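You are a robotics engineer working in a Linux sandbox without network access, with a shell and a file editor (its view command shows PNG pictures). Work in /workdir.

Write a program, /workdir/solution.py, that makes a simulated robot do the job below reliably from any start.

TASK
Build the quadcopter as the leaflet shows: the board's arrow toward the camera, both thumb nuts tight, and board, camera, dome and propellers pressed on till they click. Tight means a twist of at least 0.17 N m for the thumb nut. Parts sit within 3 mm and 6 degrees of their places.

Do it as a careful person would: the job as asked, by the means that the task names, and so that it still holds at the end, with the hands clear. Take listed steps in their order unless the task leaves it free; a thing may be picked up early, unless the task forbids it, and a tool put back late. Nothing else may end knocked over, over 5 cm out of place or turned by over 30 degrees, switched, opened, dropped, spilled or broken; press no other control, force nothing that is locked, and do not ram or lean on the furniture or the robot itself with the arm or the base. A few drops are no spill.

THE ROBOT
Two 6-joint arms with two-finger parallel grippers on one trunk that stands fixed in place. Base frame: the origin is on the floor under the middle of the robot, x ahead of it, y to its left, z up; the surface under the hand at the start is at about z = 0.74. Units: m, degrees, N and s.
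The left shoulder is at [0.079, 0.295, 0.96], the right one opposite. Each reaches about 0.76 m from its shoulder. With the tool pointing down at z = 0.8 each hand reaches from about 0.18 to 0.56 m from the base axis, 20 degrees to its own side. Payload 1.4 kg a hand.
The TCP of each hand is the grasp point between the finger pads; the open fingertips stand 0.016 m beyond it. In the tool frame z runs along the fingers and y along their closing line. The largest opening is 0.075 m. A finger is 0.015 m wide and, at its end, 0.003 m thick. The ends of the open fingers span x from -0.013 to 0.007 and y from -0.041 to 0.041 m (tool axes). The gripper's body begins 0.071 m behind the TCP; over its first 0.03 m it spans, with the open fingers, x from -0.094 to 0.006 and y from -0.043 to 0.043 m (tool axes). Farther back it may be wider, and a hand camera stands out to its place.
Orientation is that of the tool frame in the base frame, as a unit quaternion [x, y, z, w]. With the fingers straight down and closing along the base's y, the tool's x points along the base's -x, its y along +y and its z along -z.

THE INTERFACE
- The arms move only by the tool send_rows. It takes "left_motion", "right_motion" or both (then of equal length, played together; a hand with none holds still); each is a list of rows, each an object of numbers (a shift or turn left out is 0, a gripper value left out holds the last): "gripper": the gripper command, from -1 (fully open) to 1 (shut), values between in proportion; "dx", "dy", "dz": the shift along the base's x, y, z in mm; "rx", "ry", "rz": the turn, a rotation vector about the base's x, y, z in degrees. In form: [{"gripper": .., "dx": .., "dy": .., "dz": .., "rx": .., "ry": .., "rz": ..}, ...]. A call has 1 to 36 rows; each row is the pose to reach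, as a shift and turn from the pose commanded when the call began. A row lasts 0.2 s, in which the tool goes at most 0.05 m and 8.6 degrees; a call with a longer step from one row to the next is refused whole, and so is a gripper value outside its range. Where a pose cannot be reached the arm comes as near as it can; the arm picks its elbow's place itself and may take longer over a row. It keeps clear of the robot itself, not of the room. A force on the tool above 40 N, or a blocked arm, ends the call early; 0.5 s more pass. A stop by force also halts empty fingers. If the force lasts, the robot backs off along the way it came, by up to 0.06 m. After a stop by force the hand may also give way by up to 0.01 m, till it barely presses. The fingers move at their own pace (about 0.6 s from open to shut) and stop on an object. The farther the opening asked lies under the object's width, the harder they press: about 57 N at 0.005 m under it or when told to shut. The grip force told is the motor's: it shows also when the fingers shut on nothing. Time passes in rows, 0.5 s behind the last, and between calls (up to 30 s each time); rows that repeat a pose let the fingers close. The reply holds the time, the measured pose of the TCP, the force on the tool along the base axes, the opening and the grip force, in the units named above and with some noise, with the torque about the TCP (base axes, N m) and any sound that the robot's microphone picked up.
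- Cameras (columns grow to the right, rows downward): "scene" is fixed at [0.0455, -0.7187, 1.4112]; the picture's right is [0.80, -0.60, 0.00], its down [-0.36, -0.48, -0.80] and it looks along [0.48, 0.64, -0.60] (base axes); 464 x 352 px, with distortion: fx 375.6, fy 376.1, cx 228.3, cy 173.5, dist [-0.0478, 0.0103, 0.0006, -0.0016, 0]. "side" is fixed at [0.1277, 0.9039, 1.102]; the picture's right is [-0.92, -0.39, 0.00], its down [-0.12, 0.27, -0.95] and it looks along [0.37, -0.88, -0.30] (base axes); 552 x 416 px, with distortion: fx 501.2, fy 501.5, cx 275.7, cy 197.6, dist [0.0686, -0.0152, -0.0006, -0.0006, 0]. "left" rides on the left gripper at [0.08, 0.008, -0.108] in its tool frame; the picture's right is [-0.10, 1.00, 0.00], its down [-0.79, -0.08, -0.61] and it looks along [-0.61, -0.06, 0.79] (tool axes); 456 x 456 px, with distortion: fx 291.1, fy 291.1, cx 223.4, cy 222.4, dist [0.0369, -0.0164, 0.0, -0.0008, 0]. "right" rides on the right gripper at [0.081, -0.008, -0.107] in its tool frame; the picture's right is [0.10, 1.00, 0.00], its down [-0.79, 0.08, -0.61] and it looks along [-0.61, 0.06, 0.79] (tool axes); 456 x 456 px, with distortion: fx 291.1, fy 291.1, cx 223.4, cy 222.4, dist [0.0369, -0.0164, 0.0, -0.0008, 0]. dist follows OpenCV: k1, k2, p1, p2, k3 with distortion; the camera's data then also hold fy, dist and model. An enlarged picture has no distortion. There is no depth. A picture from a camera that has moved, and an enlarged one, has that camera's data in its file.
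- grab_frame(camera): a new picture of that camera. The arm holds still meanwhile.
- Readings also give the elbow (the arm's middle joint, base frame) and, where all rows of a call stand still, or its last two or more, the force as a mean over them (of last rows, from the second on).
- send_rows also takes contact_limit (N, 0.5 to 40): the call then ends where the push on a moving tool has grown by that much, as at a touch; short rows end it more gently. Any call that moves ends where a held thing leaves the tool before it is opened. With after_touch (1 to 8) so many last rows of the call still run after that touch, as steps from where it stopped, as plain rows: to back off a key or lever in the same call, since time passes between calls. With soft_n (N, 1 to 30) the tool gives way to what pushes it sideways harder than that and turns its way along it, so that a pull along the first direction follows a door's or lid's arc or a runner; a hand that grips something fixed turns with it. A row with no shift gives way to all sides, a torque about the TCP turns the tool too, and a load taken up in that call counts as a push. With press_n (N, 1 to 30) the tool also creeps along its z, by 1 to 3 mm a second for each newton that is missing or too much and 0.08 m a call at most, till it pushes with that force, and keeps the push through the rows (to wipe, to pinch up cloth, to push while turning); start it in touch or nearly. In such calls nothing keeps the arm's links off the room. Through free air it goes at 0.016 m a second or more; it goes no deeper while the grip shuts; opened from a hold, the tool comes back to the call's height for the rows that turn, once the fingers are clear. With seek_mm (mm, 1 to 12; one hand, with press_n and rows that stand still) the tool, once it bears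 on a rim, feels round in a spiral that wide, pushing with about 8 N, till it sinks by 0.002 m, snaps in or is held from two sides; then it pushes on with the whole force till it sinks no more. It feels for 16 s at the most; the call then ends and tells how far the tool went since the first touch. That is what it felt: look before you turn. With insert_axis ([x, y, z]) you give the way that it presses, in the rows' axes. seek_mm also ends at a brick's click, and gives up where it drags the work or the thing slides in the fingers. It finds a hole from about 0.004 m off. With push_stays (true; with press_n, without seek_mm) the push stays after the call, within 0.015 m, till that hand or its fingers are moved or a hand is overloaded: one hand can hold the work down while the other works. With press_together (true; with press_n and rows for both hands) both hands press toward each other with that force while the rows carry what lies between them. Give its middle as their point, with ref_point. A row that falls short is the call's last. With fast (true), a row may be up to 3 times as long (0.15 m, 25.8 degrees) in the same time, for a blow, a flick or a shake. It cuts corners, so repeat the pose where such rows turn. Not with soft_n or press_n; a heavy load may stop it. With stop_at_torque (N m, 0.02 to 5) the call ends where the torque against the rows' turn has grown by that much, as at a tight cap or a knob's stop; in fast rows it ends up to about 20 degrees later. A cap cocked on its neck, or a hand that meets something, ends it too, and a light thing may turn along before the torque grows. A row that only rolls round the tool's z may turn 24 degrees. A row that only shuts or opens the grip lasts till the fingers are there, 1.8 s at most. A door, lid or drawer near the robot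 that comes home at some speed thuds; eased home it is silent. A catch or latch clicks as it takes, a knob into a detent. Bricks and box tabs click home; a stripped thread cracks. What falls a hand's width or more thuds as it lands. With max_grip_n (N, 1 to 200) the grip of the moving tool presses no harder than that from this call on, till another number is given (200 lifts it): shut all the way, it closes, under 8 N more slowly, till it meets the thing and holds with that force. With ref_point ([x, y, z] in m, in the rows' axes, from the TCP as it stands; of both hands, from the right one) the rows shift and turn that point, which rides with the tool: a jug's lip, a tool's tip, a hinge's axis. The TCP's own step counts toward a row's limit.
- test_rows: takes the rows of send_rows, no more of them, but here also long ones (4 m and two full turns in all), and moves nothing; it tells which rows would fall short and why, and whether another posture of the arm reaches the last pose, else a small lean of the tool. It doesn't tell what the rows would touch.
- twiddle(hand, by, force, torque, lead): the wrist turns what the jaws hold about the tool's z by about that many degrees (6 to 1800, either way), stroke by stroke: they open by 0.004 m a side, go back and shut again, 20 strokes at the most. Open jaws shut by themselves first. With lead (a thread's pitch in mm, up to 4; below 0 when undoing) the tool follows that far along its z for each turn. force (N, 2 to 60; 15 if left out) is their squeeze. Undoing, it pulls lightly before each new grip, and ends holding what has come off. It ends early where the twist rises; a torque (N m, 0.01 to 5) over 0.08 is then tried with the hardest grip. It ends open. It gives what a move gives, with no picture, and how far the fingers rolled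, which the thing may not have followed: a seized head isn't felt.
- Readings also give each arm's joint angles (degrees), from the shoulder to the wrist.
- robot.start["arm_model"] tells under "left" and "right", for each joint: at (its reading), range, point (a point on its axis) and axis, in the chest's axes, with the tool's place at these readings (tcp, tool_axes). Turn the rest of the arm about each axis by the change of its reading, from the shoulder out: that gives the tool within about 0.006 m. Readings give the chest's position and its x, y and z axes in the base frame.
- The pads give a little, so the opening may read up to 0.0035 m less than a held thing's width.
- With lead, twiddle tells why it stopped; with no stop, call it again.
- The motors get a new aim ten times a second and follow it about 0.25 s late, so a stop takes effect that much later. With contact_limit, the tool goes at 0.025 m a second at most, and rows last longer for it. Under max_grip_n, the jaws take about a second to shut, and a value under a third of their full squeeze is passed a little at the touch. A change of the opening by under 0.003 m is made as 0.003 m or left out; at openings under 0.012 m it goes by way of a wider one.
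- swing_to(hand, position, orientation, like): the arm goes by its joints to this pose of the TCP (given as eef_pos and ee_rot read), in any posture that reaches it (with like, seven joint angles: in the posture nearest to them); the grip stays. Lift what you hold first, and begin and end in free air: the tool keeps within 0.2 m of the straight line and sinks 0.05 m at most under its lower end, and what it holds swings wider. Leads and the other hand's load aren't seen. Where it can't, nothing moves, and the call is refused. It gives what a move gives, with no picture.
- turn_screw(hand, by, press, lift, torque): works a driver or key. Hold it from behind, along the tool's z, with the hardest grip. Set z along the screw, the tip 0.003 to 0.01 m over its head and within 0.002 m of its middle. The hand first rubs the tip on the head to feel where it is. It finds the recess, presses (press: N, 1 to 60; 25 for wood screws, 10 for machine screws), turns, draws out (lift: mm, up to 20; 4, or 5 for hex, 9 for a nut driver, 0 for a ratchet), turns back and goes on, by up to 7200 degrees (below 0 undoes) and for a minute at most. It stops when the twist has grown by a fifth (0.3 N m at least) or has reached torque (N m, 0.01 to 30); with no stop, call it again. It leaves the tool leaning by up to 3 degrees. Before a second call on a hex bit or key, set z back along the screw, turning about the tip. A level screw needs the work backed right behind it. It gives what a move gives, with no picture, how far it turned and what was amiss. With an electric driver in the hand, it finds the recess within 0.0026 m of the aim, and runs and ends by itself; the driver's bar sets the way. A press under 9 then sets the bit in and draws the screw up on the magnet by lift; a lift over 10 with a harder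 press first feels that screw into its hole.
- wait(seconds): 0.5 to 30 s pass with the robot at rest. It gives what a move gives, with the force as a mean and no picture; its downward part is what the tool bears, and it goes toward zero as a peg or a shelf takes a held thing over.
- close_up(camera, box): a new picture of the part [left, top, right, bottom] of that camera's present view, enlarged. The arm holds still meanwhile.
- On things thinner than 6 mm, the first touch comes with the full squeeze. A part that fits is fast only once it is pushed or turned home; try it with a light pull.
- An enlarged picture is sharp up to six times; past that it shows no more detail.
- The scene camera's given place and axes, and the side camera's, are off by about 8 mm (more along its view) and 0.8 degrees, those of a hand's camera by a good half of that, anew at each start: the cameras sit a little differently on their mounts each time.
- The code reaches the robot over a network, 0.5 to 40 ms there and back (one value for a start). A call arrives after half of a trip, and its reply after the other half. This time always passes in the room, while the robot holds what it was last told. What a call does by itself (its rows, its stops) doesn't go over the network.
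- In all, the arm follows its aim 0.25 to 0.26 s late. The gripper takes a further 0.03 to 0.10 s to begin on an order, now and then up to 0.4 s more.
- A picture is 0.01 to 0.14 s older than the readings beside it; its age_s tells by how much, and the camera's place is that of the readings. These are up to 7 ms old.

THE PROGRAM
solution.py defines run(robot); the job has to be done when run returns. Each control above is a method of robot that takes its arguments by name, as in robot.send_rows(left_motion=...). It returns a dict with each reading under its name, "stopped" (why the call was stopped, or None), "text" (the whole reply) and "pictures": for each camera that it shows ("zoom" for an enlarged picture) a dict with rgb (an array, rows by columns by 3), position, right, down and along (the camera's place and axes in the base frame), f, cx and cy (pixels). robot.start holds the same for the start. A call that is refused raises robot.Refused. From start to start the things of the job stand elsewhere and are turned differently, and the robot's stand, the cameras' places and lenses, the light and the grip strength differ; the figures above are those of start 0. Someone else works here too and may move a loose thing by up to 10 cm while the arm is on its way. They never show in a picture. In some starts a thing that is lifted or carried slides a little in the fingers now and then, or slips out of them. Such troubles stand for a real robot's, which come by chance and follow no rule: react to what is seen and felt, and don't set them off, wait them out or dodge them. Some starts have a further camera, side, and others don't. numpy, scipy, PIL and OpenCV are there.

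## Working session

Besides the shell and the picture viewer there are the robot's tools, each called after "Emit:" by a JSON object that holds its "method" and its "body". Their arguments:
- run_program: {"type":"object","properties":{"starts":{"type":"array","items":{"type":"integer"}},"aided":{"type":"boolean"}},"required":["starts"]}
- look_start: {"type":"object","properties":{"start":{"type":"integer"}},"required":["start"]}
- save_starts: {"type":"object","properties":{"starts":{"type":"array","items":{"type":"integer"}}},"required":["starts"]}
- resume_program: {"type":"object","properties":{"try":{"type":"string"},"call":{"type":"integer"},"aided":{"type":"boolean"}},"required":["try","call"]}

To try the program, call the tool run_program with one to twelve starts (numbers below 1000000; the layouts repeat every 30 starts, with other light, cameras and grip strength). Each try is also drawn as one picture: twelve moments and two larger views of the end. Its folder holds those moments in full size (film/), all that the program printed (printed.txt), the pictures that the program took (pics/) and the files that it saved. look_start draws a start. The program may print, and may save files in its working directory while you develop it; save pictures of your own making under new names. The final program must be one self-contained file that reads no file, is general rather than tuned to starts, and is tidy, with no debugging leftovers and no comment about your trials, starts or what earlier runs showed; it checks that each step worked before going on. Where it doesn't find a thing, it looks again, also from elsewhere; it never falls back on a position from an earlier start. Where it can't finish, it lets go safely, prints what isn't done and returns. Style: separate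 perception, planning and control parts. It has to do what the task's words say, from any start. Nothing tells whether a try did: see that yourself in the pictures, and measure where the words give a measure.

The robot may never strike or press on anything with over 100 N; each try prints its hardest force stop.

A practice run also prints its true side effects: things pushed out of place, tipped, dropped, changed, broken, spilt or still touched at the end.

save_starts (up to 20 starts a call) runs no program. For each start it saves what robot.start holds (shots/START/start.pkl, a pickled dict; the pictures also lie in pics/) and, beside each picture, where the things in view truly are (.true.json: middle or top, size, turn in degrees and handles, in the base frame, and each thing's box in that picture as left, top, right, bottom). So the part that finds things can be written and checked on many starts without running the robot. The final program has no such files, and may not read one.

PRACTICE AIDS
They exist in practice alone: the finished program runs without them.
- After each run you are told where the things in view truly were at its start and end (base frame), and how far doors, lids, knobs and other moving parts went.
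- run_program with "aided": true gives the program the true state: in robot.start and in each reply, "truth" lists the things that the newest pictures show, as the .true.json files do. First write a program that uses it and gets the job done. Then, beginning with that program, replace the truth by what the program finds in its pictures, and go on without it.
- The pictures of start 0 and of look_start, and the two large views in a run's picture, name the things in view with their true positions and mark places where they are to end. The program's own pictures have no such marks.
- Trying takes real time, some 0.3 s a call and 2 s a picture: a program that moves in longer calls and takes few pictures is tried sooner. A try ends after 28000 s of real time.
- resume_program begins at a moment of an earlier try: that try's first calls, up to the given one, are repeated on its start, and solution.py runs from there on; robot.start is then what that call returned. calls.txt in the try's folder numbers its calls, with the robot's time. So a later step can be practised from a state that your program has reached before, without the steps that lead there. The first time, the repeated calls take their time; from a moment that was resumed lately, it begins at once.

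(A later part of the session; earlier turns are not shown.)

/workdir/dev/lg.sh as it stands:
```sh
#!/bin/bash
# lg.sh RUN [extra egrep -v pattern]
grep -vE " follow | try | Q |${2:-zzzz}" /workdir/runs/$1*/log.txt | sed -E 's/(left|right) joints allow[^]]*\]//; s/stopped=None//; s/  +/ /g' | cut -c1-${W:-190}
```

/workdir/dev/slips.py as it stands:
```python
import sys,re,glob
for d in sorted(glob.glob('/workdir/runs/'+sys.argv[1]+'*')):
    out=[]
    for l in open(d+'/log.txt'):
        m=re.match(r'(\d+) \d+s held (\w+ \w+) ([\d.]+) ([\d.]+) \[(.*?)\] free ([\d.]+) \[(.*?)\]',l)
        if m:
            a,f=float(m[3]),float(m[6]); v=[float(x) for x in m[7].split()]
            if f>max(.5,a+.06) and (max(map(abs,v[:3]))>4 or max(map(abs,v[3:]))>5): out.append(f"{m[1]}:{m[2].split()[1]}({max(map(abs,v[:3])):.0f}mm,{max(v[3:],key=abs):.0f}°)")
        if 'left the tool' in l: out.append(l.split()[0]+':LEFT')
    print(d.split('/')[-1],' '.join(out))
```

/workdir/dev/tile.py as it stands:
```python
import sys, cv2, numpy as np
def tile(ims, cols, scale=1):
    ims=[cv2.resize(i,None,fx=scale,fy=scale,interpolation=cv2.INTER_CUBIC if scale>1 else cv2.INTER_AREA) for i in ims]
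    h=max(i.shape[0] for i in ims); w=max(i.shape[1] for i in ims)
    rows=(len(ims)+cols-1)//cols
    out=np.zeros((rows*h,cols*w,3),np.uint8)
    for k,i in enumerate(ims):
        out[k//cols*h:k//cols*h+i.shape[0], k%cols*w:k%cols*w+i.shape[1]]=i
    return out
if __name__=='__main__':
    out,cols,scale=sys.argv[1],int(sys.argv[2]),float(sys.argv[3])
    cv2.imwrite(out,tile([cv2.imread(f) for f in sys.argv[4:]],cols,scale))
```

Emit:
{"method": "run_program", "body": {"starts": [118,119,122,126,127,128,129,135,140,143,144,146]}}

```text
start 118: the program ran to its end; ended at 1163 s after 1087 calls; force stops 0; side effects: none; picture: runs/042_start118/film.png
truly, at the start (base frame, m): quadcopter hub middle [0.553, -0.101, 0.773], turned 83.0 degrees; motor arm middle [0.284, -0.193, 0.765], turned -67.0 degrees; rotor guard middle [0.523, -0.336, 0.754], turned -104.0 degrees; motor arm middle [0.344, 0.099, 0.765], turned 77.0 degrees; rotor guard middle [0.546, 0.1, 0.754], turned 96.0 degrees; motor arm middle [0.276, 0.252, 0.765], turned 37.0 degrees; rotor guard middle [0.576, 0.239, 0.754], turned 86.0 degrees; motor arm middle [0.395, -0.337, 0.765], turned -94.0 degrees; rotor guard middle [0.543, -0.497, 0.754], turned 145.0 degrees; top plate middle [0.402, -0.162, 0.748], turned -101.0 degrees; flight battery middle [0.4, -0.044, 0.755], turned -95.0 degrees; kit propeller middle [0.29, -0.427, 0.748], turned 23.0 degrees; kit propeller middle [0.239, 0.089, 0.748], turned 99.0 degrees; kit propeller middle [0.442, 0.254, 0.748], turned 0.0 degrees; kit propeller middle [0.343, -0.508, 0.748], turned -1.0 degrees; control board middle [0.299, -0.017, 0.745], turned -51.0 degrees
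truly, at the end (base frame, m): quadcopter hub middle [0.356, -0.057, 0.773], turned -95.0 degrees; motor arm middle [0.291, -0.112, 0.766], turned -139.0 degrees; rotor guard middle [0.258, -0.142, 0.778], turned -139.0 degrees; motor arm middle [0.301, 0.008, 0.766], turned 132.0 degrees; rotor guard middle [0.453, 0.029, 0.778], turned 43.0 degrees; motor arm middle [0.42, -0.001, 0.766], turned 42.0 degrees; rotor guard middle [0.271, 0.041, 0.778], turned 131.0 degrees; motor arm middle [0.411, -0.121, 0.766], turned -48.0 degrees; rotor guard middle [0.441, -0.154, 0.778], turned -47.0 degrees; top plate middle [0.356, -0.057, 0.772], turned -96.0 degrees; flight battery middle [0.357, -0.058, 0.783], turned -96.0 degrees; kit propeller middle [0.267, -0.133, 0.791], turned 40.0 degrees; kit propeller middle [0.279, 0.032, 0.791], turned 133.0 degrees; kit propeller middle [0.444, 0.021, 0.791], turned 42.0 degrees; kit propeller middle [0.433, -0.145, 0.791], turned -46.0 degrees; control board middle [0.356, -0.057, 0.756], turned -95.0 degrees

start 119: the program ran to its end; ended at 1211 s after 1183 calls; force stops 0; side effects: none; picture: runs/042_start119/film.png
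truly, at the start (base frame, m): quadcopter hub middle [0.574, 0.066, 0.773], turned 98.0 degrees; motor arm middle [0.332, -0.266, 0.765], turned -107.0 degrees; rotor guard middle [0.585, -0.192, 0.754], turned -90.0 degrees; motor arm middle [0.328, 0.371, 0.765], turned -101.0 degrees; rotor guard middle [0.578, 0.253, 0.754], turned 90.0 degrees; motor arm middle [0.477, 0.292, 0.765], turned 91.0 degrees; rotor guard middle [0.699, 0.386, 0.754], turned -91.0 degrees; motor arm middle [0.471, -0.258, 0.765], turned -89.0 degrees; rotor guard middle [0.617, -0.325, 0.754], turned 28.0 degrees; top plate middle [0.523, -0.075, 0.748], turned 5.0 degrees; flight battery middle [0.34, 0.182, 0.755], turned -5.0 degrees; kit propeller middle [0.391, -0.002, 0.748], turned -126.0 degrees; kit propeller middle [0.474, 0.16, 0.748], turned -91.0 degrees; kit propeller middle [0.566, 0.434, 0.748], turned 10.0 degrees; kit propeller middle [0.475, -0.354, 0.748], turned -175.0 degrees; control board middle [0.401, 0.275, 0.745], turned 133.0 degrees
truly, at the end (base frame, m): quadcopter hub middle [0.371, 0.001, 0.773], turned -97.0 degrees; motor arm middle [0.318, 0.067, 0.766], turned 130.0 degrees; rotor guard middle [0.452, -0.1, 0.778], turned -50.0 degrees; motor arm middle [0.305, -0.052, 0.766], turned -140.0 degrees; rotor guard middle [0.471, 0.083, 0.778], turned 40.0 degrees; motor arm middle [0.437, 0.055, 0.766], turned 41.0 degrees; rotor guard middle [0.271, -0.081, 0.778], turned -140.0 degrees; motor arm middle [0.424, -0.065, 0.766], turned -51.0 degrees; rotor guard middle [0.289, 0.102, 0.778], turned 129.0 degrees; top plate middle [0.371, 0.001, 0.772], turned 83.0 degrees; flight battery middle [0.371, 0.001, 0.783], turned 83.0 degrees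; kit propeller middle [0.28, -0.074, 0.791], turned -141.0 degrees; kit propeller middle [0.297, 0.093, 0.791], turned -50.0 degrees; kit propeller middle [0.462, 0.076, 0.791], turned 38.0 degrees; kit propeller middle [0.445, -0.091, 0.791], turned 130.0 degrees; control board middle [0.371, 0.001, 0.756], turned -97.0 degrees

start 122: the program ran to its end; ended at 1209 s after 1153 calls; force stops 0; side effects: none; picture: runs/042_start122/film.png
truly, at the start (base frame, m): quadcopter hub middle [0.361, 0.173, 0.773], turned -72.0 degrees; motor arm middle [0.359, -0.212, 0.765], turned 0.0 degrees; rotor guard middle [0.585, -0.192, 0.754], turned -90.0 degrees; motor arm middle [0.357, 0.315, 0.765], turned 17.0 degrees; rotor guard middle [0.604, 0.21, 0.754], turned 61.0 degrees; motor arm middle [0.52, 0.06, 0.765], turned 134.0 degrees; rotor guard middle [0.596, 0.36, 0.754], turned 101.0 degrees; motor arm middle [0.323, -0.336, 0.765], turned -21.0 degrees; rotor guard middle [0.719, -0.258, 0.754], turned -157.0 degrees; top plate middle [0.499, -0.079, 0.748], turned -21.0 degrees; flight battery middle [0.642, -0.072, 0.755], turned -178.0 degrees; kit propeller middle [0.459, -0.339, 0.748], turned 20.0 degrees; kit propeller middle [0.414, 0.38, 0.748], turned 4.0 degrees; kit propeller middle [0.439, 0.432, 0.748], turned 0.0 degrees; kit propeller middle [0.551, -0.318, 0.748], turned 82.0 degrees; control board middle [0.304, 0.428, 0.745], turned -86.0 degrees
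truly, at the end (base frame, m): quadcopter hub middle [0.368, 0.042, 0.773], turned -97.0 degrees; motor arm middle [0.302, -0.011, 0.766], turned -141.0 degrees; rotor guard middle [0.45, -0.058, 0.778], turned -50.0 degrees; motor arm middle [0.314, 0.107, 0.766], turned 130.0 degrees; rotor guard middle [0.468, 0.125, 0.778], turned 40.0 degrees; motor arm middle [0.433, 0.096, 0.766], turned 41.0 degrees; rotor guard middle [0.267, -0.039, 0.778], turned -141.0 degrees; motor arm middle [0.422, -0.024, 0.766], turned -50.0 degrees; rotor guard middle [0.286, 0.142, 0.778], turned 130.0 degrees; top plate middle [0.368, 0.042, 0.772], turned -97.0 degrees; flight battery middle [0.368, 0.042, 0.783], turned 83.0 degrees; kit propeller middle [0.276, -0.031, 0.791], turned 38.0 degrees; kit propeller middle [0.293, 0.132, 0.791], turned -49.0 degrees; kit propeller middle [0.458, 0.117, 0.791], turned 39.0 degrees; kit propeller middle [0.443, -0.049, 0.791], turned -50.0 degrees; control board middle [0.368, 0.042, 0.756], turned -97.0 degrees

start 126: the program ran to its end; ended at 1256 s after 1155 calls; force stops 0; side effects: none; picture: runs/042_start126/film.png
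truly, at the start (base frame, m): quadcopter hub middle [0.477, -0.106, 0.773], turned -90.0 degrees; motor arm middle [0.32, -0.23, 0.765], turned -109.0 degrees; rotor guard middle [0.629, -0.321, 0.754], turned 166.0 degrees; motor arm middle [0.32, 0.235, 0.765], turned 3.0 degrees; rotor guard middle [0.632, 0.088, 0.754], turned 96.0 degrees; motor arm middle [0.429, 0.138, 0.765], turned 93.0 degrees; rotor guard middle [0.651, 0.241, 0.754], turned -4.0 degrees; motor arm middle [0.485, -0.363, 0.765], turned -89.0 degrees; rotor guard middle [0.732, -0.5, 0.754], turned 149.0 degrees; top plate middle [0.479, -0.238, 0.748], turned -2.0 degrees; flight battery middle [0.468, 0.023, 0.755], turned -110.0 degrees; kit propeller middle [0.359, -0.459, 0.748], turned 14.0 degrees; kit propeller middle [0.34, 0.093, 0.748], turned 136.0 degrees; kit propeller middle [0.488, 0.265, 0.748], turned 16.0 degrees; kit propeller middle [0.326, -0.346, 0.748], turned -30.0 degrees; control board middle [0.662, -0.114, 0.745], turned 158.0 degrees
truly, at the end (base frame, m): quadcopter hub middle [0.375, -0.001, 0.773], turned -98.0 degrees; motor arm middle [0.307, -0.052, 0.766], turned -142.0 degrees; rotor guard middle [0.272, -0.079, 0.778], turned -142.0 degrees; motor arm middle [0.324, 0.067, 0.766], turned 127.0 degrees; rotor guard middle [0.455, -0.102, 0.778], turned -51.0 degrees; motor arm middle [0.442, 0.051, 0.766], turned 39.0 degrees; rotor guard middle [0.477, 0.079, 0.778], turned 38.0 degrees; motor arm middle [0.427, -0.067, 0.766], turned -51.0 degrees; rotor guard middle [0.297, 0.103, 0.778], turned 127.0 degrees; top plate middle [0.375, -0.001, 0.772], turned -98.0 degrees; flight battery middle [0.375, 0.0, 0.783], turned -98.0 degrees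; kit propeller middle [0.282, -0.072, 0.791], turned 37.0 degrees; kit propeller middle [0.448, -0.093, 0.791], turned 130.0 degrees; kit propeller middle [0.467, 0.072, 0.791], turned 38.0 degrees; kit propeller middle [0.304, 0.093, 0.791], turned -51.0 degrees; control board middle [0.375, -0.001, 0.756], turned -98.0 degrees

start 127: the program ran to its end; ended at 1325 s after 1244 calls; force stops 0; side effects: none; picture: runs/042_start127/film.png
truly, at the start (base frame, m): quadcopter hub middle [0.516, 0.001, 0.773], turned -3.0 degrees; motor arm middle [0.344, -0.304, 0.765], turned 28.0 degrees; rotor guard middle [0.584, -0.249, 0.754], turned -88.0 degrees; motor arm middle [0.4, 0.151, 0.765], turned 104.0 degrees; rotor guard middle [0.618, 0.225, 0.754], turned 93.0 degrees; motor arm middle [0.479, 0.231, 0.765], turned 94.0 degrees; rotor guard middle [0.599, 0.338, 0.754], turned 89.0 degrees; motor arm middle [0.468, -0.265, 0.765], turned -85.0 degrees; rotor guard middle [0.542, -0.411, 0.754], turned 69.0 degrees; top plate middle [0.501, -0.148, 0.748], turned 0.0 degrees; flight battery middle [0.665, 0.088, 0.755], turned -172.0 degrees; kit propeller middle [0.355, -0.39, 0.748], turned 160.0 degrees; kit propeller middle [0.365, 0.301, 0.748], turned -156.0 degrees; kit propeller middle [0.468, 0.357, 0.748], turned -3.0 degrees; kit propeller middle [0.769, -0.384, 0.748], turned -99.0 degrees; control board middle [0.372, 0.055, 0.745], turned 71.0 degrees
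truly, at the end (base frame, m): quadcopter hub middle [0.381, -0.038, 0.773], turned -97.0 degrees; motor arm middle [0.315, -0.091, 0.766], turned -140.0 degrees; rotor guard middle [0.464, -0.137, 0.778], turned -49.0 degrees; motor arm middle [0.328, 0.028, 0.766], turned 129.0 degrees; rotor guard middle [0.281, -0.12, 0.778], turned -140.0 degrees; motor arm middle [0.446, 0.016, 0.766], turned 41.0 degrees; rotor guard middle [0.299, 0.063, 0.778], turned 130.0 degrees; motor arm middle [0.435, -0.103, 0.766], turned -49.0 degrees; rotor guard middle [0.48, 0.045, 0.778], turned 41.0 degrees; top plate middle [0.38, -0.038, 0.772], turned -97.0 degrees; flight battery middle [0.381, -0.038, 0.783], turned -97.0 degrees; kit propeller middle [0.29, -0.112, 0.791], turned -141.0 degrees; kit propeller middle [0.307, 0.054, 0.791], turned 130.0 degrees; kit propeller middle [0.471, 0.038, 0.791], turned -140.0 degrees; kit propeller middle [0.456, -0.128, 0.791], turned 131.0 degrees; control board middle [0.381, -0.038, 0.756], turned -97.0 degrees
Setback: the blue prop does not lie as planned.
Setback: the grey hub is not where it was.
Setback: the grey hub is not where it was.
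Setback: the grey hub is not where it was.
Setback: the grey hub is not where it was.
Setback: the grey hub is not where it was.
Setback: the grey hub is not where it was.
Setback: the grey hub is not where it was.
Setback: the grey hub is not where it was.
Setback: the grey hub is not where it was.
Not done: the white dome.

start 128: the program ran to its end; ended at 1248 s after 1172 calls; force stops 0; side effects: none; picture: runs/042_start128/film.png
truly, at the start (base frame, m): quadcopter hub middle [0.49, 0.254, 0.773], turned -99.0 degrees; motor arm middle [0.293, 0.083, 0.765], turned 84.0 degrees; rotor guard middle [0.585, 0.008, 0.754], turned -90.0 degrees; motor arm middle [0.336, 0.21, 0.765], turned -173.0 degrees; rotor guard middle [0.555, 0.47, 0.754], turned 96.0 degrees; motor arm middle [0.416, 0.542, 0.765], turned -102.0 degrees; rotor guard middle [0.57, 0.591, 0.754], turned 85.0 degrees; motor arm middle [0.443, -0.041, 0.765], turned 76.0 degrees; rotor guard middle [0.604, -0.121, 0.754], turned 5.0 degrees; top plate middle [0.457, 0.098, 0.748], turned 2.0 degrees; flight battery middle [0.612, 0.202, 0.755], turned -2.0 degrees; kit propeller middle [0.327, -0.101, 0.748], turned 177.0 degrees; kit propeller middle [0.338, 0.411, 0.748], turned -24.0 degrees; kit propeller middle [0.388, 0.634, 0.748], turned -6.0 degrees; kit propeller middle [0.484, -0.147, 0.748], turned 27.0 degrees; control board middle [0.424, 0.399, 0.745], turned -6.0 degrees
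truly, at the end (base frame, m): quadcopter hub middle [0.357, 0.021, 0.773], turned -93.0 degrees; motor arm middle [0.299, 0.084, 0.766], turned 133.0 degrees; rotor guard middle [0.446, -0.072, 0.778], turned -46.0 degrees; motor arm middle [0.295, -0.036, 0.766], turned -136.0 degrees; rotor guard middle [0.452, 0.11, 0.778], turned 43.0 degrees; motor arm middle [0.415, -0.04, 0.766], turned -45.0 degrees; rotor guard middle [0.268, 0.116, 0.778], turned 134.0 degrees; motor arm middle [0.419, 0.079, 0.766], turned 44.0 degrees; rotor guard middle [0.262, -0.067, 0.778], turned -136.0 degrees; top plate middle [0.358, 0.021, 0.772], turned 87.0 degrees; flight battery middle [0.357, 0.021, 0.783], turned 87.0 degrees; kit propeller middle [0.443, 0.102, 0.791], turned -137.0 degrees; kit propeller middle [0.277, 0.107, 0.791], turned -46.0 degrees; kit propeller middle [0.271, -0.059, 0.791], turned 43.0 degrees; kit propeller middle [0.438, -0.063, 0.791], turned -44.0 degrees; control board middle [0.357, 0.021, 0.756], turned -93.0 degrees

start 129: the program ran to its end; ended at 1231 s after 1118 calls; force stops 0; side effects: none; picture: runs/042_start129/film.png
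truly, at the start (base frame, m): quadcopter hub middle [0.497, 0.059, 0.773], turned -106.0 degrees; motor arm middle [0.33, -0.231, 0.765], turned 43.0 degrees; rotor guard middle [0.668, -0.179, 0.754], turned -71.0 degrees; motor arm middle [0.407, 0.241, 0.765], turned 82.0 degrees; rotor guard middle [0.599, 0.27, 0.754], turned 76.0 degrees; motor arm middle [0.484, 0.22, 0.765], turned 93.0 degrees; rotor guard middle [0.578, 0.392, 0.754], turned 90.0 degrees; motor arm middle [0.48, -0.25, 0.765], turned -100.0 degrees; rotor guard middle [0.72, -0.324, 0.754], turned 166.0 degrees; top plate middle [0.511, -0.093, 0.748], turned -6.0 degrees; flight battery middle [0.34, 0.098, 0.755], turned -56.0 degrees; kit propeller middle [0.379, -0.365, 0.748], turned 178.0 degrees; kit propeller middle [0.302, 0.265, 0.748], turned 172.0 degrees; kit propeller middle [0.339, 0.429, 0.748], turned 1.0 degrees; kit propeller middle [0.418, -0.278, 0.748], turned 92.0 degrees; control board middle [0.299, 0.347, 0.745], turned 104.0 degrees
truly, at the end (base frame, m): quadcopter hub middle [0.369, -0.023, 0.773], turned -93.0 degrees; motor arm middle [0.307, -0.081, 0.766], turned -136.0 degrees; rotor guard middle [0.459, -0.116, 0.778], turned -44.0 degrees; motor arm middle [0.311, 0.039, 0.766], turned 134.0 degrees; rotor guard middle [0.275, -0.112, 0.778], turned -136.0 degrees; motor arm middle [0.43, 0.035, 0.766], turned 45.0 degrees; rotor guard middle [0.462, 0.066, 0.778], turned 44.0 degrees; motor arm middle [0.427, -0.084, 0.766], turned -45.0 degrees; rotor guard middle [0.28, 0.071, 0.778], turned 134.0 degrees; top plate middle [0.369, -0.023, 0.772], turned -93.0 degrees; flight battery middle [0.369, -0.023, 0.783], turned -93.0 degrees; kit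 propeller middle [0.283, -0.103, 0.791], turned 43.0 degrees; kit propeller middle [0.288, 0.062, 0.791], turned 135.0 degrees; kit propeller middle [0.454, 0.058, 0.791], turned 43.0 degrees; kit propeller middle [0.45, -0.108, 0.791], turned -44.0 degrees; control board middle [0.369, -0.023, 0.756], turned -93.0 degrees
Setback: the right hand was stopped.
Setback: the orange prop is not held as it should be.

start 135: the program ran to its end; ended at 1110 s after 1041 calls; force stops 0; side effects: none; picture: runs/042_start135/film.png
truly, at the start (base frame, m): quadcopter hub middle [0.54, -0.061, 0.773], turned 77.0 degrees; motor arm middle [0.351, -0.306, 0.765], turned 115.0 degrees; rotor guard middle [0.585, -0.292, 0.754], turned -90.0 degrees; motor arm middle [0.367, 0.088, 0.765], turned 162.0 degrees; rotor guard middle [0.574, 0.165, 0.754], turned 2.0 degrees; motor arm middle [0.484, 0.213, 0.765], turned 91.0 degrees; rotor guard middle [0.58, 0.291, 0.754], turned 90.0 degrees; motor arm middle [0.443, -0.328, 0.765], turned -85.0 degrees; rotor guard middle [0.773, -0.375, 0.754], turned -158.0 degrees; top plate middle [0.49, -0.2, 0.748], turned 0.0 degrees; flight battery middle [0.525, 0.064, 0.755], turned -84.0 degrees; kit propeller middle [0.421, -0.431, 0.748], turned -1.0 degrees; kit propeller middle [0.333, 0.23, 0.748], turned -171.0 degrees; kit propeller middle [0.418, 0.311, 0.748], turned -9.0 degrees; kit propeller middle [0.327, -0.179, 0.748], turned -57.0 degrees; control board middle [0.31, -0.058, 0.745], turned -109.0 degrees
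truly, at the end (base frame, m): quadcopter hub middle [0.366, 0.032, 0.773], turned -94.0 degrees; motor arm middle [0.302, -0.024, 0.766], turned -138.0 degrees; rotor guard middle [0.279, 0.128, 0.778], turned 133.0 degrees; motor arm middle [0.309, 0.095, 0.766], turned 133.0 degrees; rotor guard middle [0.453, -0.064, 0.778], turned -46.0 degrees; motor arm middle [0.429, 0.088, 0.766], turned 42.0 degrees; rotor guard middle [0.463, 0.117, 0.778], turned 41.0 degrees; motor arm middle [0.422, -0.032, 0.766], turned -47.0 degrees; rotor guard middle [0.268, -0.054, 0.778], turned -138.0 degrees; top plate middle [0.366, 0.032, 0.772], turned -95.0 degrees; flight battery middle [0.365, 0.031, 0.783], turned -95.0 degrees; kit propeller middle [0.277, -0.046, 0.791], turned 41.0 degrees; kit propeller middle [0.287, 0.119, 0.791], turned 134.0 degrees; kit propeller middle [0.454, 0.11, 0.791], turned 41.0 degrees; kit propeller middle [0.445, -0.055, 0.791], turned -46.0 degrees; control board middle [0.366, 0.032, 0.756], turned -94.0 degrees

start 140: the program ran to its end; ended at 1217 s after 1105 calls; force stops 0; side effects: none; picture: runs/042_start140/film.png
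truly, at the start (base frame, m): quadcopter hub middle [0.481, -0.005, 0.773], turned -81.0 degrees; motor arm middle [0.376, -0.275, 0.765], turned -91.0 degrees; rotor guard middle [0.603, -0.202, 0.754], turned -108.0 degrees; motor arm middle [0.406, 0.201, 0.765], turned -108.0 degrees; rotor guard middle [0.59, 0.215, 0.754], turned 86.0 degrees; motor arm middle [0.3, 0.259, 0.765], turned 95.0 degrees; rotor guard middle [0.55, 0.35, 0.754], turned 80.0 degrees; motor arm middle [0.462, -0.29, 0.765], turned -66.0 degrees; rotor guard middle [0.714, -0.379, 0.754], turned 24.0 degrees; top plate middle [0.465, -0.16, 0.748], turned -2.0 degrees; flight battery middle [0.616, 0.094, 0.755], turned -170.0 degrees; kit propeller middle [0.363, -0.398, 0.748], turned -110.0 degrees; kit propeller middle [0.49, 0.226, 0.748], turned 106.0 degrees; kit propeller middle [0.419, 0.358, 0.748], turned 168.0 degrees; kit propeller middle [0.481, -0.399, 0.748], turned -34.0 degrees; control board middle [0.3, -0.077, 0.745], turned -101.0 degrees
truly, at the end (base frame, m): quadcopter hub middle [0.363, -0.042, 0.773], turned -92.0 degrees; motor arm middle [0.301, -0.101, 0.766], turned -135.0 degrees; rotor guard middle [0.453, -0.135, 0.778], turned -46.0 degrees; motor arm middle [0.305, 0.02, 0.766], turned 133.0 degrees; rotor guard middle [0.27, -0.132, 0.778], turned -135.0 degrees; motor arm middle [0.424, 0.016, 0.766], turned 44.0 degrees; rotor guard middle [0.457, 0.047, 0.778], turned 44.0 degrees; motor arm middle [0.422, -0.103, 0.766], turned -45.0 degrees; rotor guard middle [0.274, 0.052, 0.778], turned 134.0 degrees; top plate middle [0.362, -0.041, 0.772], turned -92.0 degrees; flight battery middle [0.362, -0.042, 0.783], turned -93.0 degrees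; kit propeller middle [0.278, -0.124, 0.791], turned -135.0 degrees; kit propeller middle [0.282, 0.044, 0.791], turned 134.0 degrees; kit propeller middle [0.448, 0.039, 0.791], turned -137.0 degrees; kit propeller middle [0.445, -0.126, 0.791], turned -43.0 degrees; control board middle [0.363, -0.042, 0.756], turned -93.0 degrees

start 143: the program ran to its end; ended at 433 s after 457 calls; force stops 0; side effects: none; picture: runs/042_start143/film.png
truly, at the start (base frame, m): quadcopter hub middle [0.538, -0.114, 0.773], turned -92.0 degrees; motor arm middle [0.374, -0.159, 0.765], turned -59.0 degrees; rotor guard middle [0.691, -0.298, 0.754], turned -171.0 degrees; motor arm middle [0.538, 0.119, 0.765], turned -97.0 degrees; rotor guard middle [0.645, 0.093, 0.754], turned -22.0 degrees; motor arm middle [0.37, 0.265, 0.765], turned -10.0 degrees; rotor guard middle [0.672, 0.233, 0.754], turned 97.0 degrees; motor arm middle [0.56, -0.419, 0.765], turned -124.0 degrees; rotor guard middle [0.705, -0.447, 0.754], turned -157.0 degrees; top plate middle [0.547, -0.285, 0.748], turned 0.0 degrees; flight battery middle [0.675, -0.034, 0.755], turned -141.0 degrees; kit propeller middle [0.422, -0.372, 0.748], turned -48.0 degrees; kit propeller middle [0.542, 0.223, 0.748], turned -14.0 degrees; kit propeller middle [0.51, 0.286, 0.748], turned -2.0 degrees; kit propeller middle [0.412, -0.482, 0.748], turned 144.0 degrees; control board middle [0.412, 0.131, 0.745], turned -162.0 degrees
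truly, at the end (base frame, m): quadcopter hub middle [0.409, -0.034, 0.773], turned -90.0 degrees; motor arm middle [0.349, 0.026, 0.766], turned 135.0 degrees; rotor guard middle [0.691, -0.298, 0.754], turned -171.0 degrees; motor arm middle [0.35, -0.094, 0.766], turned -135.0 degrees; rotor guard middle [0.645, 0.093, 0.754], turned -22.0 degrees; motor arm middle [0.47, 0.027, 0.766], turned 45.0 degrees; rotor guard middle [0.672, 0.233, 0.754], turned 97.0 degrees; motor arm middle [0.47, -0.093, 0.766], turned -45.0 degrees; rotor guard middle [0.705, -0.447, 0.754], turned -157.0 degrees; top plate middle [0.568, -0.239, 0.748], turned -1.0 degrees; flight battery middle [0.675, -0.034, 0.755], turned -141.0 degrees; kit propeller middle [0.422, -0.372, 0.748], turned -48.0 degrees; kit propeller middle [0.542, 0.223, 0.748], turned -14.0 degrees; kit propeller middle [0.51, 0.286, 0.748], turned -2.0 degrees; kit propeller middle [0.412, -0.482, 0.748], turned 144.0 degrees; control board middle [0.409, -0.034, 0.756], turned -90.0 degrees
Setback: the black plate is not where it was.
Setback: no way is found to go on with the black plate.
Setback: no way is found to go on with the black plate.
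Setback: no way is found to go on with the black plate.
Setback: no way is found to go on with the black plate.
Setback: no way is found to go on with the black plate.
Setback: no way is found to go on with the black plate.
Setback: no way is found to go on with the black plate.
Setback: no way is found to go on with the black plate.
Setback: no way is found to go on with the black plate.
Not done: the black plate.
Not done: the purple nut.
Not done: the purple nut.
Not done: the yellow guard.
Not done: the yellow guard.
Not done: the yellow guard.
Not done: the yellow guard.
Not done: the blue prop.
Not done: the orange prop.
Not done: the blue prop.
Not done: the orange prop.
Not done: the teal battery.
Not done: the white dome.

start 144: the program ran to its end; ended at 1148 s after 1082 calls; force stops 0; side effects: none; picture: runs/042_start144/film.png
truly, at the start (base frame, m): quadcopter hub middle [0.456, 0.058, 0.773], turned -89.0 degrees; motor arm middle [0.253, -0.18, 0.765], turned -85.0 degrees; rotor guard middle [0.578, -0.185, 0.754], turned -94.0 degrees; motor arm middle [0.262, 0.27, 0.765], turned 109.0 degrees; rotor guard middle [0.551, 0.263, 0.754], turned 87.0 degrees; motor arm middle [0.374, 0.315, 0.765], turned 167.0 degrees; rotor guard middle [0.551, 0.386, 0.754], turned 97.0 degrees; motor arm middle [0.427, -0.23, 0.765], turned -93.0 degrees; rotor guard middle [0.73, -0.318, 0.754], turned 151.0 degrees; top plate middle [0.44, -0.1, 0.748], turned 0.0 degrees; flight battery middle [0.596, 0.152, 0.755], turned -119.0 degrees; kit propeller middle [0.334, -0.272, 0.748], turned -11.0 degrees; kit propeller middle [0.273, 0.106, 0.748], turned -29.0 degrees; kit propeller middle [0.31, 0.403, 0.748], turned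 -18.0 degrees; kit propeller middle [0.422, -0.366, 0.748], turned 0.0 degrees; control board middle [0.276, 0.008, 0.745], turned -15.0 degrees
truly, at the end (base frame, m): quadcopter hub middle [0.403, 0.036, 0.773], turned -92.0 degrees; motor arm middle [0.342, -0.023, 0.766], turned -135.0 degrees; rotor guard middle [0.311, -0.055, 0.778], turned -134.0 degrees; motor arm middle [0.345, 0.097, 0.766], turned 134.0 degrees; rotor guard middle [0.314, 0.129, 0.778], turned 134.0 degrees; motor arm middle [0.465, 0.095, 0.766], turned 45.0 degrees; rotor guard middle [0.496, 0.126, 0.778], turned 45.0 degrees; motor arm middle [0.462, -0.025, 0.766], turned -45.0 degrees; rotor guard middle [0.494, -0.057, 0.778], turned -44.0 degrees; top plate middle [0.404, 0.036, 0.772], turned -92.0 degrees; flight battery middle [0.405, 0.035, 0.783], turned -92.0 degrees; kit propeller middle [0.319, -0.047, 0.791], turned 44.0 degrees; kit propeller middle [0.322, 0.121, 0.791], turned -45.0 degrees; kit propeller middle [0.488, 0.118, 0.791], turned 44.0 degrees; kit propeller middle [0.485, -0.048, 0.791], turned 136.0 degrees; control board middle [0.403, 0.036, 0.756], turned -92.0 degrees

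start 146: the program ran to its end; ended at 1242 s after 1144 calls; force stops 1, the hardest at 40 N; side effects: none; picture: runs/042_start146/film.png
truly, at the start (base frame, m): quadcopter hub middle [0.507, -0.07, 0.773], turned -92.0 degrees; motor arm middle [0.44, -0.336, 0.765], turned -125.0 degrees; rotor guard middle [0.57, -0.294, 0.754], turned -89.0 degrees; motor arm middle [0.319, 0.231, 0.765], turned 94.0 degrees; rotor guard middle [0.565, 0.137, 0.754], turned -176.0 degrees; motor arm middle [0.463, 0.2, 0.765], turned 76.0 degrees; rotor guard middle [0.58, 0.284, 0.754], turned 163.0 degrees; motor arm middle [0.314, -0.19, 0.765], turned -34.0 degrees; rotor guard middle [0.8, -0.303, 0.754], turned -176.0 degrees; top plate middle [0.49, -0.2, 0.748], turned 0.0 degrees; flight battery middle [0.446, 0.067, 0.755], turned -157.0 degrees; kit propeller middle [0.343, -0.329, 0.748], turned -102.0 degrees; kit propeller middle [0.37, 0.209, 0.748], turned -89.0 degrees; kit propeller middle [0.443, 0.303, 0.748], turned -9.0 degrees; kit propeller middle [0.336, -0.441, 0.748], turned -157.0 degrees; control board middle [0.35, 0.025, 0.745], turned 160.0 degrees
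truly, at the end (base frame, m): quadcopter hub middle [0.363, 0.016, 0.773], turned -93.0 degrees; motor arm middle [0.3, -0.04, 0.766], turned -139.0 degrees; rotor guard middle [0.452, -0.078, 0.778], turned -46.0 degrees; motor arm middle [0.306, 0.079, 0.766], turned 133.0 degrees; rotor guard middle [0.275, 0.112, 0.778], turned 134.0 degrees; motor arm middle [0.427, 0.072, 0.766], turned 42.0 degrees; rotor guard middle [0.46, 0.102, 0.778], turned 43.0 degrees; motor arm middle [0.421, -0.046, 0.766], turned -46.0 degrees; rotor guard middle [0.266, -0.07, 0.778], turned -139.0 degrees; top plate middle [0.364, 0.015, 0.772], turned -93.0 degrees; flight battery middle [0.364, 0.016, 0.783], turned -93.0 degrees; kit propeller middle [0.276, -0.062, 0.791], turned -140.0 degrees; kit propeller middle [0.284, 0.103, 0.791], turned -46.0 degrees; kit propeller middle [0.451, 0.094, 0.791], turned 42.0 degrees; kit propeller middle [0.444, -0.07, 0.791], turned 135.0 degrees; control board middle [0.362, 0.019, 0.759], turned -94.0 degrees
Setback: the yellow guard does not lie as planned.
```

```bash
cd /workdir; c=$(grep "MOVE green board" runs/042_start146/log.txt | tail -1 | cut -d' ' -f1); W=200 dev/lg.sh 042_start146 "zzzz" | awk -v c=$c '$1>=c+10 && $1<=c+75' | grep -v " held " | head -70; python3 dev/slips.py 042
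```

```text
212 219s rows right 2 {} F [-0.2, 0.2, 1.2] M [-0.01, 0.02, 0.03] w 0.05
212 219s take error [ 0.6 1.25 -0.9 -0.32 0.05 -0.14]
213 220s rows right 1 {} F [-1.9, 1.5, 0.9] M [0.0, 0.03, -0.03] w 0.04
213 220s gripped green board 35.00 36.00
214 221s rows right 3 {} F [-1.1, 0.2, -2.5] M [-0.04, -0.03, 0.02] w 0.04
216 226s rows right 22 {} F [2.7, 1.5, -0.2] M [0.01, 0.0, 0.04] w 0.04
217 228s rows right 7 {} F [2.8, 4.3, 0.4] M [0.04, -0.01, -0.05] w 0.04
221 230s rows right 3 {} F [-2.1, -3.7, 0.7] M [-0.06, 0.01, -0.01] w 0.04
224 231s rows right 2 {} F [0.2, 0.9, 1.3] M [-0.03, 0.0, 0.01] w 0.04
225 231s HOVER green board [-1.61 0.69 8.57 0.01 0.25 -0.25] [0. 0.]
226 233s rows right 3 {} F [0.7, 1.9, 3.0] M [0.0, 0.06, -0.02] w 0.04
226 233s TAP -1.20 [-0.79 -0.3 3.89 0.01 0.19 -0.18]
227 233s SEEN green board [-1.45 0.43 3.66 0.03 0.35 -0.18]
228 234s rows right 1 {} F [1.3, 1.2, -3.2] M [0.02, 0.01, 0.01] w 0.04
229 234s rows right 1 {} F [-1.6, -0.9, 2.6] M [-0.01, 0.03, 0.01] w 0.04
230 234s HOVER green board [ 5.68 2.15 15.36 1.96 -6.32 -0.49] [-0.25 -0.86]
231 236s rows right 5 {} F [-4.2, -4.5, 3.4] M [-0.01, -0.01, -0.02] w 0.04
231 236s TAP -1.20 [ 2.46 0.94 9.69 0.6 -0.49 -0.22]
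232 236s SEEN green board [-4.65 0.21 2.65 -1.44 5.72 0.26]
233 240s rows right 12 {'press_n': 15, 'insert_axis': [0, 0, -1], 'push_stays': True} F [-1.3, -2.1, 13.7] M [0.14, -0.05, 0.03] w 0.03
233 240s PRESS 15 False [-1.51, -1.59, 12.74] [-4.28 -0.91 1.07 -1.33 5.66 0.08]
234 242s rows right 12 {'press_n': 23, 'insert_axis': [0, 0, -1], 'push_stays': True} F [-5.7, -6.6, 22.2] M [0.23, -0.06, 0.06] w 0.03
234 242s PRESS 23 False [-4.64, -4.85, 20.85] [-4.17 -1.26 -0.2 -1.49 5.66 -0.01]
235 246s rows right 12 {'press_n': 30, 'insert_axis': [0, 0, -1], 'push_stays': True} F [-5.5, -6.9, 28.6] M [0.29, 0.02, 0.07] w 0.03
235 246s PRESS 30 False [-6.6, -7.04, 27.87] [-4.74 -1.36 -1.48 -1.65 5.33 -0.41]
236 248s rows right 12 {'press_n': 1, 'insert_axis': [0, 0, -1], 'push_stays': True} F [-0.4, 0.9, 9.4] M [0.0, 0.06, -0.04] w 0.03
237 252s rows right 3 {'contact_limit': 33} stopped=stopped in row 3 (right hand): the force on the tool passed its limit at 40 N (the readings are from after the stop); the commanded pose is now the 
237 252s SHOVE False [-1.38 -5.46 2.66 -2.47 4.04 -1. ]
238 253s rows right 1 {} stops so far=1, the hardest at 40 N F [0.1, 0.2, 1.3] M [-0.04, 0.06, -0.01] w 0.04
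239 254s rows right 2 {} stops so far=1, the hardest at 40 N F [2.9, 3.3, -1.7] M [0.02, -0.04, 0.0] w 0.04
241 254s misfit green board 0.69 184.60 [-3. -1.26 3.2 0.27 5.36 -0.24]
242 256s rows right 2 {} stops so far=1, the hardest at 40 N F [-1.2, -0.3, -1.9] M [-0.03, -0.05, -0.01] w 0.04
244 260s rows right 16 {} stops so far=1, the hardest at 40 N F [-0.6, 0.3, -1.1] M [0.01, -0.06, 0.08] w 0.07
245 263s rows left 13 {} stops so far=1, the hardest at 40 N F [2.8, -1.5, 0.9] M [0.02, 0.03, -0.03] w 0.07
247 263s misfit green board 0.78 130.00 [-0.98 -1.12 1.35 0.18 -2.7 -2.35]
247 263s SNAP 247
248 265s rows left 4 {} stops so far=1, the hardest at 40 N F [3.8, -5.2, 0.4] M [0.01, 0.07, 0.1] w 0.00
251 267s rows left 4 {} stops so far=1, the hardest at 40 N F [1.1, -1.8, 1.2] M [0.04, 0.08, 0.02] w 0.00
254 269s rows left 2 {} stops so far=1, the hardest at 40 N F [1.5, -1.0, 1.6] M [0.02, 0.07, -0.02] w 0.00
255 272s rows left 12 {'press_n': 15, 'insert_axis': [0, 0, -1], 'push_stays': True} stops so far=1, the hardest at 40 N F [-2.2, 1.8, 13.2] M [0.02, 0.03, -0.04] w 0.00
255 272s PRESS 15 False [-1.97, 2.07, 10.81] 
256 274s rows left 12 {'press_n': 23, 'insert_axis': [0, 0, -1], 'push_stays': True} stops so far=1, the hardest at 40 N F [-1.7, 2.2, 22.4] M [0.08, 0.13, -0.04] w 0.00
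256 274s PRESS 23 False [-2.72, 2.89, 20.99] 
257 277s rows left 12 {'press_n': 30, 'insert_axis': [0, 0, -1], 'push_stays': True} stops so far=1, the hardest at 40 N F [-1.5, 1.3, 29.3] M [0.18, 0.14, 0.01] w 0.00
257 277s PRESS 30 False [-3.19, 3.0, 27.84] 
258 280s rows left 12 {'press_n': 1, 'insert_axis': [0, 0, -1], 'push_stays': True} stops so far=1, the hardest at 40 N F [1.1, -0.6, 9.1] M [0.04, 0.06, 0.02] w 0.00
259 285s rows left 3 {'contact_limit': 33} stopped=stopped in row 3 (left hand): the arm was blocked (hand on something outside); the commanded pose is now the measured one stops so far=2, the hardest
259 285s SHOVE False 
260 286s rows left 2 {} stops so far=2, the hardest at 40 N F [-3.0, 2.4, -0.5] M [-0.09, -0.04, -0.02] w 0.00
261 287s rows left 1 {} stops so far=2, the hardest at 40 N F [1.0, -1.2, -1.0] M [0.01, -0.01, -0.03] w 0.07
263 287s misfit green board 0.77 165.00 [-1.43 -0.61 0.17 1.31 1.23 -2.07]
263 287s SNAP 263
263 287s MOVE white arm left 0.51 tilt 0.00 [46.48 23.23] [43.65 9.92] 45.01 seat
264 288s rows left 2 {} stops so far=2, the hardest at 40 N F [-0.3, 0.2, -0.5] M [-0.07, -0.01, 0.04] w 0.07
266 291s rows left 8 {} stops so far=2, the hardest at 40 N F [5.1, -0.5, -0.2] M [0.05, 0.02, 0.03] w 0.04
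269 292s rows left 1 {} stops so far=2, the hardest at 40 N F [1.0, -0.1, 1.2] M [0.03, 0.07, -0.07] w 0.04
271 294s rows left 3 {} stops so far=2, the hardest at 40 N F [1.1, 0.4, 1.9] M [0.05, 0.07, -0.02] w 0.04
271 294s take error [-0.21 0.99 -1.64 -0.16 -0.2 -0.11]
272 295s rows left 1 {} stops so far=2, the hardest at 40 N F [-0.9, 0.6, 0.4] M [-0.03, -0.03, -0.01] w 0.03
272 295s gripped white arm 25.80 27.90
273 296s rows left 3 {} stops so far=2, the hardest at 40 N F [-2.7, 0.2, -3.6] M [0.0, -0.04, -0.02] w 0.03
275 298s rows left 6 {} stops so far=2, the hardest at 40 N F [-8.5, 5.0, -1.7] M [-0.01, -0.03, -0.02] w 0.03
042_start118 
042_start119 
042_start122 
042_start126 229:board(2mm,-6°)
042_start127 
042_start128 
042_start129 845:LEFT
042_start135 
042_start140 
042_start143 
042_start144 
042_start146 230:board(8mm,-6°) 232:board(7mm,6°)
```

```bash
cd /workdir && W=200 dev/lg.sh 042_start146 "zzzz" | awk '$1>=214 && $1<=232' | grep " held "; python3 dev/tile.py v/a.png 4 1 runs/042_start146/o0{225_held,227_held,230_held,232_held,241_seat,247_seat,253_inspect,263_seat}.jpg
```

```text
215 221s held green board 0.75 208.80 [-0.56 -0.03 0.03 0.26 -0.36 -0.1 ] free 0.75 [-0.52 0.01 0.08 0.42 -0.41 -0.17]
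219 228s held green board 0.84 184.20 [-0.55 -0.02 0.01 0.29 -0.37 -0.11] free 0.84 [-0.49 0. 0.09 0.39 -0.44 -0.13]
220 228s held green board 0.84 185.40 [-0.56 -0.02 0.01 0.3 -0.36 -0.1 ] free 0.84 [-0.52 0. 0.06 0.37 -0.41 -0.11]
223 230s held green board 0.82 150.40 [-0.5 -0.05 0.1 0.12 -0.43 0.13] free 0.82 [-0.37 0.03 0.26 0.37 -0.57 -0.02]
225 231s held green board 0.79 147.60 [-0.44 -0.03 0.12 0.23 -0.33 -0.15] free 0.79 [-0.16 0.09 0.47 0.54 -0.68 -0.25]
227 233s held green board 0.69 170.20 [-0.46 0.02 0.1 0.31 -0.09 -0.25] free 0.66 [ 6.83 1.7 9.65 2.66 -7.64 -1.07]
230 234s held green board 0.59 169.80 [-0.1 -0.27 0.26 -1.41 0.83 -1.42] free 0.65 [ 5.41 1.43 7.74 2.27 -6.36 -0.69]
232 236s held green board 0.71 153.20 [ 0.06 -0. 0.1 -0.33 0.19 -0.1 ] free 0.79 [-6.63 -1.75 -6.85 -1.94 6.15 0.36]
```

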